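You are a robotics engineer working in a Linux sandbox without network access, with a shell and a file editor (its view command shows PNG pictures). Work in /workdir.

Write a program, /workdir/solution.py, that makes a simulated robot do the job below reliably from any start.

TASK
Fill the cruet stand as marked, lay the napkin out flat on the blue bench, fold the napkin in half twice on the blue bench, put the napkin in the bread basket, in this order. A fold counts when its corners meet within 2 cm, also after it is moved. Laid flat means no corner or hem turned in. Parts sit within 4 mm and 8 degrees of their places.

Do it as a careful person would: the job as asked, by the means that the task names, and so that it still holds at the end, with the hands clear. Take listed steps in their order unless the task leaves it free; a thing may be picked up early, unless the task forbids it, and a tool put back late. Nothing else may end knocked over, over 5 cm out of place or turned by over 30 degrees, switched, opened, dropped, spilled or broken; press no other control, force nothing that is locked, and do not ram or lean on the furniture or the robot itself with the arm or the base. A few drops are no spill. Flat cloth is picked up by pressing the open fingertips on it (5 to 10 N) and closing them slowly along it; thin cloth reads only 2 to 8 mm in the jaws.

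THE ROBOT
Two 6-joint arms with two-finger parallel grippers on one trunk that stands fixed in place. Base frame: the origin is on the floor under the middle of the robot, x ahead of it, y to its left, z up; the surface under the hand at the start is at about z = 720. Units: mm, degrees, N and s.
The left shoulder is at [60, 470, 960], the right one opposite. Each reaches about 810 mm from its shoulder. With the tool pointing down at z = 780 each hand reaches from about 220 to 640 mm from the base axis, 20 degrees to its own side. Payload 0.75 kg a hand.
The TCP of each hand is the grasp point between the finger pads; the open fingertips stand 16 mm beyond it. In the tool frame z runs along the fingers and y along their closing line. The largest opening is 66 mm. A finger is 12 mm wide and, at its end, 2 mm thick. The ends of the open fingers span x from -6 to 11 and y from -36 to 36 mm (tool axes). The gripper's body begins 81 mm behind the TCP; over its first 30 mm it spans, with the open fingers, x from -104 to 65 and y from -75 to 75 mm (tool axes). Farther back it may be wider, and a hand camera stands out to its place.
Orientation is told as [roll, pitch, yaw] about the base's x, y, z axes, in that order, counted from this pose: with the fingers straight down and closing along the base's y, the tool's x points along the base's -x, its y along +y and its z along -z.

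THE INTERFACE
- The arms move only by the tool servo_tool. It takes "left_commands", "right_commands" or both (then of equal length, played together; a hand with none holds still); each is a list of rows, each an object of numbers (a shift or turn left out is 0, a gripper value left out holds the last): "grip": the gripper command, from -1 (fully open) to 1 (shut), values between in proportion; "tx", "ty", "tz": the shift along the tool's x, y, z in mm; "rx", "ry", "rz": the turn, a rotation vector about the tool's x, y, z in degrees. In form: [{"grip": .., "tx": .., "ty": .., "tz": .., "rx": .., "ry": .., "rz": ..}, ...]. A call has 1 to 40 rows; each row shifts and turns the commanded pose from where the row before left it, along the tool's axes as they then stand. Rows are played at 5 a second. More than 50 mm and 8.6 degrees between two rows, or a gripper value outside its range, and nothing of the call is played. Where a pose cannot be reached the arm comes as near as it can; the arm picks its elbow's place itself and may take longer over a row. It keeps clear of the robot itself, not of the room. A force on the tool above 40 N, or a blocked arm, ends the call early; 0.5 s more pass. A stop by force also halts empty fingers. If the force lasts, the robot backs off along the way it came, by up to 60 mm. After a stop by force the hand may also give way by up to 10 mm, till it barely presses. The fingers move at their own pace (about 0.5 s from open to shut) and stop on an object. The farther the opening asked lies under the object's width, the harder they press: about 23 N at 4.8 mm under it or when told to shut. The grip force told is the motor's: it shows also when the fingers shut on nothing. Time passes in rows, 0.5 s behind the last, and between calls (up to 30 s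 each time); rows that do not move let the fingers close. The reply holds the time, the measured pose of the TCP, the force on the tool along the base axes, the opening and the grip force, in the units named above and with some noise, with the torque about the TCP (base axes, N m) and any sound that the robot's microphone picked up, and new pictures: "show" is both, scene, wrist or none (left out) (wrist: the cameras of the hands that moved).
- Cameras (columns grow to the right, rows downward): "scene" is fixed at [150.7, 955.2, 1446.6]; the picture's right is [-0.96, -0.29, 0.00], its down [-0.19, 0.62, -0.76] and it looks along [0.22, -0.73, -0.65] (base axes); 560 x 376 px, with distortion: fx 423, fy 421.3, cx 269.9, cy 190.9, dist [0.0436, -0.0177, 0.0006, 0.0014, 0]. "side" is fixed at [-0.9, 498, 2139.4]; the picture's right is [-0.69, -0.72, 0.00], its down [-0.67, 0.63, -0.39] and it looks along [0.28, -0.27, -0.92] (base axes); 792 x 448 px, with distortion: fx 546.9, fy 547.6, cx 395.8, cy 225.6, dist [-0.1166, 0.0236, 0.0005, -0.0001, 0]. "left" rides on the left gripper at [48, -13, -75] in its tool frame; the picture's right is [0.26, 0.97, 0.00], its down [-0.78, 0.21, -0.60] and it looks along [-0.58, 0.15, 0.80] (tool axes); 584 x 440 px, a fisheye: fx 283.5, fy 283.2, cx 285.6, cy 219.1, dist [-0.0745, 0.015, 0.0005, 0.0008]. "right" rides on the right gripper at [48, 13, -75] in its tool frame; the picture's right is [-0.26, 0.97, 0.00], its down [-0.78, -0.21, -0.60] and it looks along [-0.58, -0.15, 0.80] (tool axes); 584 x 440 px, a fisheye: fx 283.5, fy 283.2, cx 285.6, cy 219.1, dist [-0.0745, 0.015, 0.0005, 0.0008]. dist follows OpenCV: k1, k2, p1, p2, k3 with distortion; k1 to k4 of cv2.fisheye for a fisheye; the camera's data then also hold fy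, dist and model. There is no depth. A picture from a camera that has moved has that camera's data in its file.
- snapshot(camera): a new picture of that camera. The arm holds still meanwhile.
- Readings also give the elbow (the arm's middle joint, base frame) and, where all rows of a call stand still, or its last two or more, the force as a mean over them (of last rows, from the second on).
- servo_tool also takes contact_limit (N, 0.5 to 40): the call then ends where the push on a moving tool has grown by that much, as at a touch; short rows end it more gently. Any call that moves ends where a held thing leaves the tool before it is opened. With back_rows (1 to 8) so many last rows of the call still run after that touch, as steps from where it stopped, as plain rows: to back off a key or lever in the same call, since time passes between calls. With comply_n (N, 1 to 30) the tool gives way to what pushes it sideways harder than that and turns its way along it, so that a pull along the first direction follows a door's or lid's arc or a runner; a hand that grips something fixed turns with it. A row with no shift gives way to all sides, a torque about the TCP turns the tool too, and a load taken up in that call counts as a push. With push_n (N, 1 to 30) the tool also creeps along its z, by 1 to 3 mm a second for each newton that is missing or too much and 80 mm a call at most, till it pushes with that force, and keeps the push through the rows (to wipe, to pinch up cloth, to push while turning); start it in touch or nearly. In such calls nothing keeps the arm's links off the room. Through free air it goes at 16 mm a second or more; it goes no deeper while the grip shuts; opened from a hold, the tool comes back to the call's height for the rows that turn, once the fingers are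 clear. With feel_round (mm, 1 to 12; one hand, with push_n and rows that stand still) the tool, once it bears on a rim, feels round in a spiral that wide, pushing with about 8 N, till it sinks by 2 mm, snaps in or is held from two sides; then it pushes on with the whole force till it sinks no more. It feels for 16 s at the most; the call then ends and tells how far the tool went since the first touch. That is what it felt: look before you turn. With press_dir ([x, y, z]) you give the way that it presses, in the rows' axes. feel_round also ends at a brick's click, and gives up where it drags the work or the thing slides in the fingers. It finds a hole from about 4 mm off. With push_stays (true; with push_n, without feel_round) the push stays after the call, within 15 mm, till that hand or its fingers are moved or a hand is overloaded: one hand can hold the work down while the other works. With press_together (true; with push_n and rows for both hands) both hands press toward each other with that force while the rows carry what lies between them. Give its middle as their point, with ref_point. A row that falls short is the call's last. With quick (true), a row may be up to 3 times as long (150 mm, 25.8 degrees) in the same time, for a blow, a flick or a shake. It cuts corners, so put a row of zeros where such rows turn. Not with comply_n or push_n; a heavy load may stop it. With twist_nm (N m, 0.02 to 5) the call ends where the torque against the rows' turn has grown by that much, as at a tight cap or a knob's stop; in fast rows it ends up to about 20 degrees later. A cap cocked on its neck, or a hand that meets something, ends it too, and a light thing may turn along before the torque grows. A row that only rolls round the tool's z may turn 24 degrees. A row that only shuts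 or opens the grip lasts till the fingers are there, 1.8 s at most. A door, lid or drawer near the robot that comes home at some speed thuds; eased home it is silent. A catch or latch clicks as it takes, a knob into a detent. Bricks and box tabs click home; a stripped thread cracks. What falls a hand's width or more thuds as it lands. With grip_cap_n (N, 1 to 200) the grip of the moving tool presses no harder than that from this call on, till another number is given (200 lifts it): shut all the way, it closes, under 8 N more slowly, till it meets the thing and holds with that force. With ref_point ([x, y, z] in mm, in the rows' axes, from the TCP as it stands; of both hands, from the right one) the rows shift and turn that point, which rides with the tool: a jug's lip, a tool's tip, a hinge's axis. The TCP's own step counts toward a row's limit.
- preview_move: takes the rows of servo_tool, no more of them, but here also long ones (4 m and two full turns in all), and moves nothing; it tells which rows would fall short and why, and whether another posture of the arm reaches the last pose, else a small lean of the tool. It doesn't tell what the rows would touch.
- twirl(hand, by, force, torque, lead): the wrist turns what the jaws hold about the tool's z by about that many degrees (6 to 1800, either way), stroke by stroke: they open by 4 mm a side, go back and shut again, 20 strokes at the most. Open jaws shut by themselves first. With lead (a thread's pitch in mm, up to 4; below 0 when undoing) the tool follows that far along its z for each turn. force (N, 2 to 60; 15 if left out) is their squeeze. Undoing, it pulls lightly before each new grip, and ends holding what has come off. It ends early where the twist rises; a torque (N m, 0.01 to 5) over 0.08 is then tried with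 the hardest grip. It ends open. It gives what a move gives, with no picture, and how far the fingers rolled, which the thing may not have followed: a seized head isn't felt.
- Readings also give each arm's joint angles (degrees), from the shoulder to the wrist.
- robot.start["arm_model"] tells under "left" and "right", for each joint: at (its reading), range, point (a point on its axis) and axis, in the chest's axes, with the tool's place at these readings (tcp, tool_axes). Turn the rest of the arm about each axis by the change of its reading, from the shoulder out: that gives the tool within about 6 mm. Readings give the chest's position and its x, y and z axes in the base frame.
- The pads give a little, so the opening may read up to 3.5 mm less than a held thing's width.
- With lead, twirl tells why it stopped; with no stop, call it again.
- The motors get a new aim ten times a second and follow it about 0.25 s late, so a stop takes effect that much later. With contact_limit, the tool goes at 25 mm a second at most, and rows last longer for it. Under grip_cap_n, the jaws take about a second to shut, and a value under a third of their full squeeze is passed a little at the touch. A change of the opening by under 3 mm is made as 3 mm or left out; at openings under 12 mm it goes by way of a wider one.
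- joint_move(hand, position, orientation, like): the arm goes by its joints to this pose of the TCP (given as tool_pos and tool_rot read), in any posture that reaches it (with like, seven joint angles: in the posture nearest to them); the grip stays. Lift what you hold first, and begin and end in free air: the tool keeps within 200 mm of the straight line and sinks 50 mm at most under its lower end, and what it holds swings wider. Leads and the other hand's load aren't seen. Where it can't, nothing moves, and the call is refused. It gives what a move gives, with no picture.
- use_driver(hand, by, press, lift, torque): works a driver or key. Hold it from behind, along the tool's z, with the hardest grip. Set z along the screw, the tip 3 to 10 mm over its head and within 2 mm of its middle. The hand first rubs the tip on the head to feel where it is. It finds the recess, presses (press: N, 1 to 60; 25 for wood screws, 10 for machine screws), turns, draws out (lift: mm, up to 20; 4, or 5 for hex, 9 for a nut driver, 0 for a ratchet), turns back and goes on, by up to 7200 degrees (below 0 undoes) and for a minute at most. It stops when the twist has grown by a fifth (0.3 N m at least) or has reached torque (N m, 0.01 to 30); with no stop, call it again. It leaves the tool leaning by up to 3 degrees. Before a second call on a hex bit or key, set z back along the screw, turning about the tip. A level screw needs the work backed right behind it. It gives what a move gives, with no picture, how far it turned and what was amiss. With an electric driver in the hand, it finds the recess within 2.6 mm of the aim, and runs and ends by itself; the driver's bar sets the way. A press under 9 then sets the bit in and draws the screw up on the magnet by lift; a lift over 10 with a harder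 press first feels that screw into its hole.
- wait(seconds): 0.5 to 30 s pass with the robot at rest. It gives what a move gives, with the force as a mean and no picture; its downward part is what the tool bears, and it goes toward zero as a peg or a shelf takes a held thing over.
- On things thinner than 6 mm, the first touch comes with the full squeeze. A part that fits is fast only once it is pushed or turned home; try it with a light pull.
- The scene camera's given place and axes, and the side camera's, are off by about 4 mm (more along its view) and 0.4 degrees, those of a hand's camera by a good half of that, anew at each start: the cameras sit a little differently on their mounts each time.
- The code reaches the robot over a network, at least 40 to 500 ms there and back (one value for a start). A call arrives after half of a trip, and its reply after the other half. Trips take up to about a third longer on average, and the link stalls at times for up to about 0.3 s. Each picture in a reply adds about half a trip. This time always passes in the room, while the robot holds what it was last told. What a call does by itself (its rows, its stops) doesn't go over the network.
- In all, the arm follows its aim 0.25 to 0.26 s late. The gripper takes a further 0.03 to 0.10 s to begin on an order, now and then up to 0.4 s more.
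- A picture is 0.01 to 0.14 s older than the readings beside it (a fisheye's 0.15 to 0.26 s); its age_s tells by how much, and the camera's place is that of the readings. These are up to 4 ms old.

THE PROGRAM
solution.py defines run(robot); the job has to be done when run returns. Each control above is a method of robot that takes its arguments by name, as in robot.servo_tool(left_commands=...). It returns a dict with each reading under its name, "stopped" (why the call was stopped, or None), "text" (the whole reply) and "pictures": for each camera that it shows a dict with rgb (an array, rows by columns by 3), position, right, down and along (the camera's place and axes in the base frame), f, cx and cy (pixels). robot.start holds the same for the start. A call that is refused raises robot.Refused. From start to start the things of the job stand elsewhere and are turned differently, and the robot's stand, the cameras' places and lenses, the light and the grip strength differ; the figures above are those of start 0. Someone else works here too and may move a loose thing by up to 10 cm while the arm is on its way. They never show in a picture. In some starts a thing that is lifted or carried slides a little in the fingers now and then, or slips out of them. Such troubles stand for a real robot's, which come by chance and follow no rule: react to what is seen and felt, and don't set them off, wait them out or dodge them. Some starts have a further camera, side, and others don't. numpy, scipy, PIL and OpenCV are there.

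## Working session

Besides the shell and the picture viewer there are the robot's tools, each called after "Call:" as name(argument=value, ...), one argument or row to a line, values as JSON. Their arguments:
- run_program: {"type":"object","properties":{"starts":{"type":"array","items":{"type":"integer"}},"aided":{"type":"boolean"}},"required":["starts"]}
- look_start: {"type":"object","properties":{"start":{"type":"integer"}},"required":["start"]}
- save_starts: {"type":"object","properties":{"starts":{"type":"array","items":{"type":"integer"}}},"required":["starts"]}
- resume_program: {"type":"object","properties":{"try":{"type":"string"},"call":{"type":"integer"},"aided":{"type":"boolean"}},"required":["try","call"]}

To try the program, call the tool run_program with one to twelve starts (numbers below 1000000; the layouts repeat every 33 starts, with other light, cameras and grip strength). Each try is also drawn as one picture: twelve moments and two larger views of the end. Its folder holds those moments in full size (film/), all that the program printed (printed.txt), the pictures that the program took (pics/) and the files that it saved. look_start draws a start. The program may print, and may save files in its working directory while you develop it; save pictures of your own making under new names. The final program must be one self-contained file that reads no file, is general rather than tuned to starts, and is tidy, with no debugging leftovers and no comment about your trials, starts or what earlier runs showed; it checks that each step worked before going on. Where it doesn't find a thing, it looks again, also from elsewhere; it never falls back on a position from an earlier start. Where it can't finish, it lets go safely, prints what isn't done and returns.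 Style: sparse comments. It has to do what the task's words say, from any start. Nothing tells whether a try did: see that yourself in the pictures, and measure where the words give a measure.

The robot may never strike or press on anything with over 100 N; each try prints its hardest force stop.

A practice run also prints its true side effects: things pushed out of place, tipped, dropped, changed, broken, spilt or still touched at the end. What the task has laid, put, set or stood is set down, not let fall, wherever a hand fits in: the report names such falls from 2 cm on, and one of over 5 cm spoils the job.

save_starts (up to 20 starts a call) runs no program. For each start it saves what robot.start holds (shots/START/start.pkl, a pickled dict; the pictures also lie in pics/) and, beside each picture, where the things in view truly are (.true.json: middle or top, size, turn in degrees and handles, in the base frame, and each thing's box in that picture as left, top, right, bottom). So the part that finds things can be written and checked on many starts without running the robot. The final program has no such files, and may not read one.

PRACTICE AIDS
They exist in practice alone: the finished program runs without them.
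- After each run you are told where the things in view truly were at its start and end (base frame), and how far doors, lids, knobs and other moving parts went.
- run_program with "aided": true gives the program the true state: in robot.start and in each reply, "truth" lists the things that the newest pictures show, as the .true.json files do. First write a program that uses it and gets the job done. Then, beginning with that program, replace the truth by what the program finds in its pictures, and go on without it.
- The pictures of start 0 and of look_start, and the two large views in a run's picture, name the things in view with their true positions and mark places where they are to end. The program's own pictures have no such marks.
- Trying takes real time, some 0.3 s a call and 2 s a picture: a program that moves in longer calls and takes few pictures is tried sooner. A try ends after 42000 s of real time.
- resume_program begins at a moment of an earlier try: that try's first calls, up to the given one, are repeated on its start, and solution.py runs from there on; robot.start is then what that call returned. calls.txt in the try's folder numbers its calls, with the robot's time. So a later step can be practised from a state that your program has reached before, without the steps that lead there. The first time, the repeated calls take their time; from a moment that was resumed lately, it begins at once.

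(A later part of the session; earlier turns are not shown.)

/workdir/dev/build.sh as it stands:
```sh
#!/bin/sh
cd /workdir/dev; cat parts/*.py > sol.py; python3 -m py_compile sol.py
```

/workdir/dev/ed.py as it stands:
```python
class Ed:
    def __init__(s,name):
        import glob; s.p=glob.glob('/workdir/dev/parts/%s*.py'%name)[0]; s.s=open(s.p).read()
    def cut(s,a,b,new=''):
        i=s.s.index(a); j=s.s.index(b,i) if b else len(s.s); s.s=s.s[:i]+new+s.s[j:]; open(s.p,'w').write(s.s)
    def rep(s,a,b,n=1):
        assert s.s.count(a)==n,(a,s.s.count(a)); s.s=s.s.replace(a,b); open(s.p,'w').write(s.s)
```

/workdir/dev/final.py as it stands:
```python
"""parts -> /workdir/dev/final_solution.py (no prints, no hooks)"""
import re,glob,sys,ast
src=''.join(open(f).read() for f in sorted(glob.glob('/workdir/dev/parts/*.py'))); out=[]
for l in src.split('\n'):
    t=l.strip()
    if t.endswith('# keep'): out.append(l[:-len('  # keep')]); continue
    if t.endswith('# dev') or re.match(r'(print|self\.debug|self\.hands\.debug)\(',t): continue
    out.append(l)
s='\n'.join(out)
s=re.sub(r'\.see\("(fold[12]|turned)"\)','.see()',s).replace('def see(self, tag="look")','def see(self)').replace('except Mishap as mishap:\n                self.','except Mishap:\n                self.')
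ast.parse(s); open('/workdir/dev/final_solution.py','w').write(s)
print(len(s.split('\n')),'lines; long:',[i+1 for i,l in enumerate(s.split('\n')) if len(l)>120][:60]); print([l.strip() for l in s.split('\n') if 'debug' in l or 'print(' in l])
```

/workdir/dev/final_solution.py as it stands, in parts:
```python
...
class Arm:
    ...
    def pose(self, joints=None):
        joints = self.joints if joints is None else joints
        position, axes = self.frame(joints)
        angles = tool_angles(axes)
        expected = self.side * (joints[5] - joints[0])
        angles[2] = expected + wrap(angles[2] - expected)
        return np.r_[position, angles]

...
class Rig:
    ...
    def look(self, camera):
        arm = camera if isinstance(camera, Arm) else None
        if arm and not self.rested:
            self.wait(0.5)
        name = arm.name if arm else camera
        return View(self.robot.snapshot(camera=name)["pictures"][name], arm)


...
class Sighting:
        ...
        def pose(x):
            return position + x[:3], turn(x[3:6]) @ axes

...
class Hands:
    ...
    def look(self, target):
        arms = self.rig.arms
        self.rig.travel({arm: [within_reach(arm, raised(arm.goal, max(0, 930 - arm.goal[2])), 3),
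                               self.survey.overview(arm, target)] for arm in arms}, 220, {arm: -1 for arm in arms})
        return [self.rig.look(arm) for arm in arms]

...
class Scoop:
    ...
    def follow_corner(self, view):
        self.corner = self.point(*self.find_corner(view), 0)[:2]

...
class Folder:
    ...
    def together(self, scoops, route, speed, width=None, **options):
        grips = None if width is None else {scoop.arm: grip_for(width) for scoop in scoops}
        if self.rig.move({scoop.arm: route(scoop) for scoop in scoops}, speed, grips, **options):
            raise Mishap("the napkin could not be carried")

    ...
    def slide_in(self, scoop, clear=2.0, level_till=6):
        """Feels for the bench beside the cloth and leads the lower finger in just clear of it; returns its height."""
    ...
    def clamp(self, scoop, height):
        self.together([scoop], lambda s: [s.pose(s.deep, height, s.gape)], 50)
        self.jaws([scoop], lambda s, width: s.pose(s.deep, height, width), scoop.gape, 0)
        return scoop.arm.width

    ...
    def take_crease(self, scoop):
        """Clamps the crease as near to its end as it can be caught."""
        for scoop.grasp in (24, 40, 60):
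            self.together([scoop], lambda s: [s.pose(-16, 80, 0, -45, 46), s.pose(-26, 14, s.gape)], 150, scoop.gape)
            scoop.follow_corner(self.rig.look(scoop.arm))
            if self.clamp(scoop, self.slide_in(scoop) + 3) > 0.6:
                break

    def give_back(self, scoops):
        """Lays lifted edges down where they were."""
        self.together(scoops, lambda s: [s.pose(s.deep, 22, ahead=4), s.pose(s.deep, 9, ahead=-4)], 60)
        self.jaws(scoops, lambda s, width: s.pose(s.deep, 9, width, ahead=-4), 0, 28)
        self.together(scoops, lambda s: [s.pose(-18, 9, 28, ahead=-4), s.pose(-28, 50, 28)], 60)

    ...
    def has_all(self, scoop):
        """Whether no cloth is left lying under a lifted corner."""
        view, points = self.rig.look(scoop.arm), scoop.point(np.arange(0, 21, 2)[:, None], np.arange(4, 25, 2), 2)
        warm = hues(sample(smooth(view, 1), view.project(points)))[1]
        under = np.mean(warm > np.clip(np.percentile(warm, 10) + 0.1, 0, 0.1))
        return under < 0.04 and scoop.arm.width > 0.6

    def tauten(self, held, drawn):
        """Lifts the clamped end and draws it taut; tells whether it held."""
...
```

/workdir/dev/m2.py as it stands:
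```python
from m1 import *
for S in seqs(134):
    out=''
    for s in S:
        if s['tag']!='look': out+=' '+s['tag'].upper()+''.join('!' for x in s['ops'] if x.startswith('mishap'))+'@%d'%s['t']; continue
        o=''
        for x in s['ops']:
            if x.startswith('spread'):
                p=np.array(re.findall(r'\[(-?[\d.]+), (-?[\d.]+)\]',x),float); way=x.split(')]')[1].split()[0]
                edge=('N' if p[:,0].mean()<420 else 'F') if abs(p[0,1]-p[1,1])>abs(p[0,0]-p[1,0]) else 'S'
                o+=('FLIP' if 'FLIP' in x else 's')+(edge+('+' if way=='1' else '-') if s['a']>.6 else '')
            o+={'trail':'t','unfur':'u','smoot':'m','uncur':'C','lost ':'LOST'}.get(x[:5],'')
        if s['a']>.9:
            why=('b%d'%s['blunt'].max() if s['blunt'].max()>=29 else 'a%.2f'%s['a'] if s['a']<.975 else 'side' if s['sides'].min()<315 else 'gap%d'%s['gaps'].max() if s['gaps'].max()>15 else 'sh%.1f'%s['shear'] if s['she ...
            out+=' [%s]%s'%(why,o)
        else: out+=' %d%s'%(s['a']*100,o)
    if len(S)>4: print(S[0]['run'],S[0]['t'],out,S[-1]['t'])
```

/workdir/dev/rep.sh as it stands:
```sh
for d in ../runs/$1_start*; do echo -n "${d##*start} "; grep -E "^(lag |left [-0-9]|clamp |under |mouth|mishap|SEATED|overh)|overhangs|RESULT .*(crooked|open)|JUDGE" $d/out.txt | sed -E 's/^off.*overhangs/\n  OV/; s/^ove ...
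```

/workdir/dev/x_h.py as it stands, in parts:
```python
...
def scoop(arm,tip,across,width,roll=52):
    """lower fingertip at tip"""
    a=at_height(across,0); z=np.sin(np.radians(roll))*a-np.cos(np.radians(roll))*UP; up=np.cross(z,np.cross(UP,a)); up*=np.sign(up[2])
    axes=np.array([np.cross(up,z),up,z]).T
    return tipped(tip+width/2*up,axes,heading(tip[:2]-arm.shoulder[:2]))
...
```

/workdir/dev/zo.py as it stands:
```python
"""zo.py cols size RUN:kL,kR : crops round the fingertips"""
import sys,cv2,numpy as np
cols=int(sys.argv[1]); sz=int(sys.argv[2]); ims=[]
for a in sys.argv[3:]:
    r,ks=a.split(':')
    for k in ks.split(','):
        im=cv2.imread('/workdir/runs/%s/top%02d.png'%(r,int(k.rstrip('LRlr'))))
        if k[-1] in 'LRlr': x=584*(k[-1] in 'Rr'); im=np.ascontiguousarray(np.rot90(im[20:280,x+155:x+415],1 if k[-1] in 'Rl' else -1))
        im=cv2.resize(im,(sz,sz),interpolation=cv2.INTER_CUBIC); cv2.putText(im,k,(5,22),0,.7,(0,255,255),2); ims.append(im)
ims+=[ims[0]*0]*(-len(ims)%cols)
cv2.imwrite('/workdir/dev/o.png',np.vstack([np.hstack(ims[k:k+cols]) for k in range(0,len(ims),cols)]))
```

View /workdir/dev/o.png

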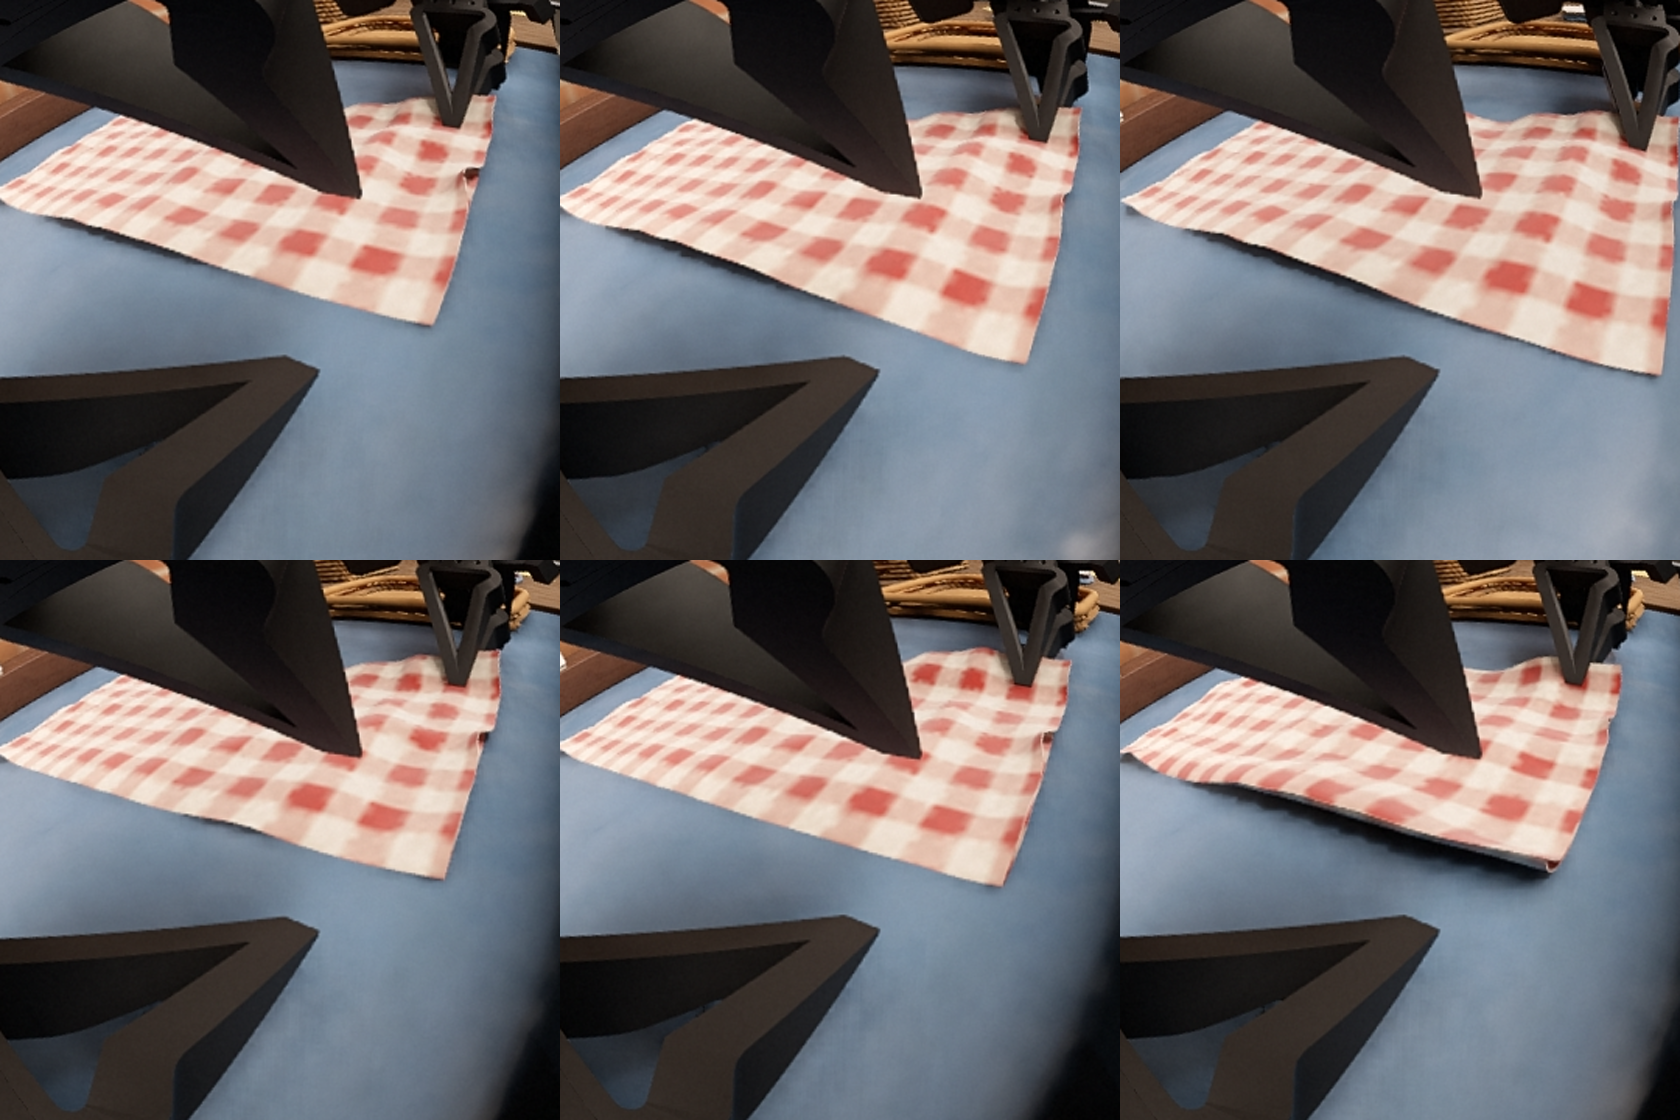

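```bash
cd /workdir/dev; cat > /tmp/e.py <<'E'
from ed import Ed
e=Ed('75')
e.cut('''    def take_crease(self, scoop):''','''    def give_back(''','''    def take_crease(self, scoop):
        """Clamps the crease near its end; if it lies too flat there, the finger gets under it farther along."""
        scoop.grasp = 24
        for farther, clear in ((0, 2), (25, 0), (65, 0), (100, 0)):
            self.together([scoop], lambda s: [s.pose(-16, 80, 0, -45, 46), s.pose(-26, 14, s.gape)], 150, scoop.gape)
            scoop.follow_corner(self.rig.look(scoop.arm))
            scoop.grasp += farther
            floor = self.slide_in(scoop, clear)
            scoop.grasp -= farther
            if self.clamp(scoop, floor + 3) > 0.6:
                return True
        return False

''')
e.rep('''        self.take_crease(creased)
        if self.tauten(open_, creased) and self.has_all(open_) and creased.arm.width > 0.6:
            return True
''','''        if self.take_crease(creased) and self.tauten(open_, creased) and self.has_all(open_):
            return True
''')
e.rep("        return lag > 2\n","        return lag > 2 and drawn.arm.width > 0.6\n")
E
python3 - </tmp/e.py && bash build.sh && python3 final.py | head -1
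```

```text
3143 lines; long: []
```

Call:
run_program(
  starts=[78,79,80],
)

```text
start 78: the program ran to its end; ended at 1363 s after 902 calls; force stops 0; side effects: none; picture: runs/157_start78/film.png
truly, at the start (base frame, mm): cruet stand middle [308.0, 309.0, 798.0], turned -75.0 degrees; oil flask middle [249.0, 477.0, 783.0], turned 97.0 degrees; vinegar flask middle [602.0, 421.0, 783.0], turned -34.0 degrees; salt shaker middle [604.0, 222.0, 752.0], turned -107.0 degrees; pepper shaker middle [479.0, 263.0, 752.0], turned 72.0 degrees; toothpick pot middle [319.0, 517.0, 753.0], turned -2.0 degrees; napkin middle [434.0, 63.0, 739.0], its own corners [[379.0, 53.0, 721.0], [442.0, -37.0, 723.0], [475.0, 126.0, 740.0], [381.0, 186.0, 721.0]], 25% lying open; blue bench top [440.0, 60.0, 720.0], turned -90.0 degrees; bread basket top [355.0, -260.0, 726.0], turned -90.0 degrees; bread basket middle [355.0, -260.0, 735.0], turned -90.0 degrees
truly, at the end (base frame, mm): cruet stand middle [324.0, 312.0, 798.0], turned -76.0 degrees; oil flask middle [339.0, 361.0, 791.0], turned -79.0 degrees; vinegar flask middle [361.0, 277.0, 791.0], turned 37.0 degrees; salt shaker middle [275.0, 357.0, 760.0], turned -52.0 degrees; pepper shaker middle [303.0, 249.0, 760.0], turned 95.0 degrees; toothpick pot middle [289.0, 304.0, 761.0], turned 50.0 degrees; napkin middle [353.0, -265.0, 730.0], its own corners [[442.0, -188.0, 727.0], [438.0, -201.0, 733.0], [423.0, -191.0, 727.0], [438.0, -191.0, 727.0]], 26% lying open; blue bench top [440.0, 60.0, 720.0], turned -90.0 degrees; bread basket top [356.0, -257.0, 726.0], turned -90.0 degrees; bread basket middle [356.0, -257.0, 735.0], turned -90.0 degrees
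The cruet stand is filled and the folded napkin is in the bread basket.

start 79: the program ran to its end; ended at 3272 s after 2146 calls; force stops 0; side effects: none; picture: runs/157_start79/film.png
truly, at the start (base frame, mm): cruet stand middle [234.0, 306.0, 798.0], turned -98.0 degrees; oil flask middle [539.0, 453.0, 783.0], turned 42.0 degrees; vinegar flask middle [413.0, 376.0, 783.0], turned 113.0 degrees; salt shaker middle [412.0, 523.0, 752.0], turned -50.0 degrees; pepper shaker middle [565.0, 165.0, 752.0], turned -130.0 degrees; toothpick pot middle [445.0, 262.0, 753.0], turned 147.0 degrees; napkin middle [377.0, 78.0, 740.0], its own corners [[325.0, 77.0, 730.0], [384.0, -19.0, 722.0], [369.0, 91.0, 768.0], [355.0, 195.0, 721.0]], 16% lying open; blue bench top [390.0, 60.0, 720.0], turned -90.0 degrees; bread basket top [305.0, -260.0, 726.0], turned -90.0 degrees; bread basket middle [305.0, -260.0, 735.0], turned -90.0 degrees
truly, at the end (base frame, mm): cruet stand middle [264.0, 306.0, 798.0], turned -98.0 degrees; oil flask middle [297.0, 346.0, 791.0], turned -22.0 degrees; vinegar flask middle [286.0, 260.0, 791.0], turned 106.0 degrees; salt shaker middle [235.0, 368.0, 760.0], turned -99.0 degrees; pepper shaker middle [220.0, 255.0, 760.0], turned -65.0 degrees; toothpick pot middle [228.0, 311.0, 761.0], turned -131.0 degrees; napkin middle [412.0, 3.0, 723.0], its own corners [[568.0, -175.0, 727.0], [258.0, -125.0, 732.0], [247.0, 169.0, 721.0], [567.0, 144.0, 742.0]], 90% lying open; blue bench top [390.0, 60.0, 720.0], turned -90.0 degrees; bread basket top [310.0, -260.0, 726.0], turned -91.0 degrees; bread basket middle [310.0, -260.0, 735.0], turned -91.0 degrees
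Stopped: dev time. Not done: spreading and folding the napkin and putting it in the basket; putting the stand and the basket back.

start 80: the program ran to its end; ended at 3514 s after 2281 calls; force stops 0; side effects: none; picture: runs/157_start80/film.png
truly, at the start (base frame, mm): cruet stand middle [334.0, 421.0, 798.0], turned -93.0 degrees; oil flask middle [416.0, 555.0, 783.0], turned -82.0 degrees; vinegar flask middle [515.0, 451.0, 783.0], turned 69.0 degrees; salt shaker middle [597.0, 512.0, 752.0], turned 148.0 degrees; pepper shaker middle [446.0, 323.0, 752.0], turned 109.0 degrees; toothpick pot middle [557.0, 364.0, 753.0], turned 107.0 degrees; napkin middle [479.0, 94.0, 743.0], its own corners [[420.0, 121.0, 723.0], [486.0, 29.0, 725.0], [539.0, -26.0, 726.0], [495.0, 234.0, 721.0]], 24% lying open; blue bench top [490.0, 110.0, 720.0], turned -90.0 degrees; bread basket top [405.0, -210.0, 726.0], turned -90.0 degrees; bread basket middle [405.0, -210.0, 735.0], turned -90.0 degrees
truly, at the end (base frame, mm): cruet stand middle [312.0, 360.0, 798.0], turned -93.0 degrees; oil flask middle [341.0, 401.0, 791.0], turned -120.0 degrees; vinegar flask middle [337.0, 316.0, 791.0], turned 112.0 degrees; salt shaker middle [278.0, 418.0, 760.0], turned 72.0 degrees; pepper shaker middle [275.0, 305.0, 760.0], turned -93.0 degrees; toothpick pot middle [275.0, 362.0, 761.0], turned 143.0 degrees; napkin middle [385.0, -213.0, 732.0], its own corners [[450.0, -123.0, 736.0], [442.0, -163.0, 740.0], [454.0, -117.0, 727.0], [455.0, -125.0, 734.0]], 25% lying open; blue bench top [490.0, 110.0, 720.0], turned -90.0 degrees; bread basket top [393.0, -223.0, 726.0], turned -88.0 degrees
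Stopped: dev time. Not done: spreading and folding the napkin and putting it in the basket; putting the stand and the basket back.
```

```bash
cd /workdir/dev; python3 -W ignore m2.py | tail -3; bash rep.sh 157; grep -hE "^mishap|^sides|^facing|UNWIND|^STOP" ../runs/157_start79/out.txt | cut -c1-150; echo; grep -hE "^mishap|^sides|^facing|UNWIND|^STOP|^draw" ../runs/157_start80/out.txt | cut -c1-150
```

```text
157_start78 394  25t 44s 76u 76sS-LOST 16t 28s 38s 88sF+ [a0.97]m [sh-3.1]m [sh-2.9]m [sh-2.6]sN- [a0.96]m [gap17]C [ok] FOLD1@1045 FOLD2@1174 TURNED@1226 TURNED@1260 1260
157_start79 405  15t 18t 29s 47s [ok]u [ok]m [ok]C [ok] FOLD1@793 FOLD1@935 FOLD2!@1111 25t 31s 46s [gap18]C [ok] FOLD1@1407 FOLD2@1527 TURNED!@1573 15t 44s 43s 52t 40s 50s 50s 51t 33s 55s [b37]u [b38]FLIPN+ 71u 72sN- [b32]u [b36]FLIPF- 77u 77sF+ [b34]u [ok] FOLD1@2523 FOLD2@2642 TURNED@2690 TURNED!@2721 15t 40s 47s 67uu 67sN- [b37]u [b33]FLIPN+ 78u 78sN- [b30]u [sh-2.7]m [sh-2.1]m [sh-2.2] 3211
157_start80 469  22t 47s [gap18]C [b33]u [a0.97]m [b49]FLIPS+ 79sN- 76uu [a0.93]m [ok] FOLD1@886 FOLD2!@1071 26t 34s 36s 36t 28s 30s 30t 41s 38s 46t 30s 43s 47s 49t 35s 61sF- [b44]uu [b49]FLIPN+ 76sN- [b40]uu [b37]FLIPN+ 72u 72sN- [a0.97]m [ok]C [side]sF+ [ok] FOLD1@2412 FOLD1@2555 FOLD1!@2699 50t 31t 31s 56s [side]C [b29]u [b40]u [ok]sF+ [ok] FOLD1@3193 FOLD2@3316 TURNED@3368 TURNED@3400 TURNED!@3433 12 3479
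78 
  OV [0.1 0.8] JUDGE [[0.0, 0.0], [0.0, 1.0], [2.9, 1.2], [0.8, 0.0]] 3.2
     M 59.3 7.3 u0.0 L14 -0.8 L7 -1.8 L0 -0.9 L-7 0.8 L-14 0.7 L-21 4.1 u0.0 left 6.3 JUDGE [[9.0, 10.4], [9.0, 11.4], [0.0, 2.3], [2.9, 3.5]] 12.8 JUDGE [[6.0, 10.4], [6.0, 11.4], [0.0, 2.3], [2.9, 3.5]] 10.9 
79 
  OV [-0.4 -0.1] JUDGE [[0.0, 0.0], [0.0, 8.0], [2.3, 6.0], [0.0, 0.0]] 8.0
     M 61.2 7.2 u0.0 JUDGE [[0.0, 0.0], [0.0, 8.1], [3.3, 6.0], [0.0, 0.0]] 8.1
     M 60.9 3.2 u0.0 L14 -1.8 L7 2.9 L0 7.6 u0.0 left 19.8 JUDGE [[1.1, 10.0], [1.1, 18.0], [0.0, 0.2], [3.3, 6.2]] 17.9 ! corners do not meet
  OV [-0.6 1. ] JUDGE [[0.0, 0.0], [0.0, 1.0], [3.4, 2.7], [1.0, 0.0]] 4.3
     M 59.8 7.3 u0.0 L14 0.5 L7 -2.3 L0 -2.9 L-7 -1.0 L-14 4.1 u0.0 left 10.1 JUDGE [[7.9, 1.6], [7.9, 2.6], [0.0, 0.0], [3.4, 2.7]] 8.3 ! layers have slid apart
  OV [0.7 0.8] JUDGE [[0.0, 0.0], [0.0, 0.0], [3.6, 6.3], [0.8, 0.0]] 7.2
     M 59.5 9.0 u0.0 L14 -1.7 L7 0.9 L0 4.9 u0.0 left 30.5 JUDGE [[2.0, 3.1], [2.0, 3.1], [0.0, 0.0], [3.6, 6.3]] 7.2 ! layers have slid apart 
80 
  OV [ 0.5 -2.8] JUDGE [[0.0, 0.0], [0.0, 8.1], [0.5, 6.0], [0.0, 0.0]] 8.1
     M 60.0 9.8 u0.0 L14 -1.7 L7 3.4 L0 8.9 u0.0 left 24.5 ! second fold is crooked
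  OV [0.2 0.2] JUDGE [[0.0, 0.0], [0.0, 5.0], [0.2, 3.8], [0.2, 0.0]] 5.0
     M 72.2 12.2 u0.0 JUDGE [[0.0, 0.0], [1.0, 6.9], [0.2, 5.2], [0.2, 0.0]] 7.0
     M 68.7 5.7 u0.0 JUDGE [[0.0, 0.0], [24.0, 4.9], [0.2, 3.7], [0.2, 0.0]] 24.5 ! corners do not meet
  OV [ 1.7 -0.2] JUDGE [[0.0, 0.0], [2.0, 0.0], [1.7, 7.8], [0.0, 0.0]] 8.0
     M 41.2 11.0 u0.0 L14 1.1 L7 -0.4 L0 0.5 L-7 -0.0 L-14 2.2 L-21 4.9 u0.0 left -1.0 JUDGE [[10.2, 11.0], [12.2, 11.0], [0.0, 2.4], [1.7, 10.2]] 15.0 ! layers have slid apart 
sides [168.4 168.8 161.8 170.7] 0.2558264462809917
mishap the napkin's corners do not meet
sides [170.8 167.2 168.4 172.7] 0.2641965105601469
facing -0.53619385
facing 87.64801788330078
sides [171.3 180.5 169.2 178.4] 0.2787465564738292
mishap the layers have slid apart
sides [167.  165.4 163.9 171.9] 0.2545730027548209
facing -1.1555634
facing 87.84000396728516
sides [166.  176.5 170.1 176.9] 0.2716528925619835
mishap the layers have slid apart

draw 11.4 [   0.  -166.6]
sides [127.9 158.6 170.4 177.4] 0.22912764003673095
mishap the second fold is crooked
mishap the napkin's corners do not meet
STOP left 2840.6 stopped in row 2 (right hand): the held thing left the tool; the commanded pose is now the [-4.7  8.5  1.3] [ 1.4  4.7 15.7]
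STOP right 2840.6 stopped in row 2 (right hand): the held thing left the tool; the commanded pose is now the [3.3 1.7 5.1] [13.5 -1.8  9.3]
sides [166.2 168.3 173.5 170.1] 0.26304866850321396
facing -0.0044555664
facing 85.18940734863281
sides [166.5 178.5 159.9 155.9] 0.2459228650137741
mishap the layers have slid apart
draw 11.4 [  0.1 167.3]
```

```bash
cd /workdir/dev; for s in 78 79 80; do grep -E "pic[0-9]+ (fold2|turned|stowed)|clamp [0-9.]+ \[ ?[6-9][0-9]" ../runs/157_start$s/out.txt | cut -c1-200; done; A=""; for s in 78 79 80; do A="$A 157_start$s:$(grep -oE "pic[0-9]+ (fold2|turned|stowed)" ../runs/157_start$s/out.txt | sed -E 's/pic([0-9]+).*/\1/' | paste -sd,)"; done; echo $A; python3 zo.py 5 380 $A
```

```text
1174 pic23 fold2
1226 pic25 turned
[0.6, -1.7, -0.1] [0.9, -0.2, 1.7] [0.2, -0.8, 0.1] [1.1, -2.3, -0.2] [1.2, -2.2, 0.2] [0.2, -0.8, 0.7] [0.1, -0.7, 1.1] [0.5, -2.1, 0.1] [1.0, -1.9, 1.2] clamp 6.4 [81.9 21.5 13.5]
1260 pic26 turned
[0.2, -0.2, 0.4] [0.8, 0.2, 2.7] [-0.0, 0.4, 0.3] [1.1, -0.1, 0.3] [1.6, -0.4, 0.1] [1.8, -1.3, 0.1] [2.0, -1.5, 0.1] [2.7, -1.9, 0.2] [-0.0, 1.3, 0.2] clamp 2.3 [95.  23.2 15. ]
1297 pic27 stowed
1358 pic29 stowed
1111 pic19 fold2
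1527 pic34 fold2
1573 pic36 turned
[1.4, 0.0, -0.1] [2.1, 1.9, 2.5] [0.8, 2.1, -0.0] [3.2, 0.5, -0.1] [2.6, 1.4, -0.1] [1.4, 0.8, -0.1] [2.6, 1.3, -0.2] [2.4, 1.0, 0.4] [2.5, 1.3, 0.6] clamp 2.5 [86.5 24.4 14.5]
1610 pic37 stowed
2642 pic65 fold2
2690 pic67 turned
[1.1, -1.2, 0.1] [1.2, -1.9, 1.0] [0.2, -2.1, 0.5] [0.8, -2.2, 1.0] [1.1, -2.2, 0.8] [0.9, -2.1, -0.1] [1.0, -2.1, 1.3] [0.4, -1.7, 2.1] [0.8, -1.1, 1.2] clamp 2.0 [87.1 21.4 14. ]
2721 pic68 turned
[0.1, 0.2, 0.3] [-1.9, 1.1, 0.2] [-0.7, -0.3, 0.4] [-0.1, -0.5, 0.2] [-0.0, -0.9, 0.2] [0.8, -1.4, -0.1] [1.0, -2.0, 0.2] [0.4, -1.4, 0.4] [-2.2, 0.6, 0.4] clamp 2.2 [97.5 22.8 12.9]
2756 pic69 stowed
1071 pic18 fold2
3316 pic78 fold2
3368 pic80 turned
[-2.2, 0.5, 0.2] [-1.4, 0.3, 2.0] [-1.1, 0.3, 1.7] [-2.0, 1.1, 0.2] [-1.5, 0.9, 0.2] [-1.2, 0.6, 0.9] [-0.9, -0.1, 0.0] [0.1, -1.8, -0.1] [-2.0, 0.3, -0.0] clamp 2.1 [83.9 22.5 15.7]
3400 pic81 turned
[-0.2, -0.5, 1.5] [0.1, -0.2, 2.7] [-0.3, 0.5, 0.6] [0.0, 0.4, 0.5] [1.6, -0.0, 0.4] [2.3, -1.9, 0.2] [2.8, -1.7, 0.0] [3.8, -2.4, 0.2] [0.9, 0.2, 0.4] clamp 2.1 [96.7 24.7 16.7]
3433 pic82 turned
[1.8, 0.8, 0.5] [1.6, 1.6, 1.7] [1.2, 1.7, 1.3] [2.5, 1.2, 0.2] [3.7, -1.1, 0.3] [4.6, -1.6, 0.0] [4.6, -1.2, 0.3] [4.0, -0.1, 0.3] [3.7, 0.2, 0.2] clamp 2.1 [72.3 23.6 15.9]
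3469 pic83 stowed
157_start78:23,25,26,27,29 157_start79:19,34,36,37,65,67,68,69 157_start80:18,78,80,81,82,83
```

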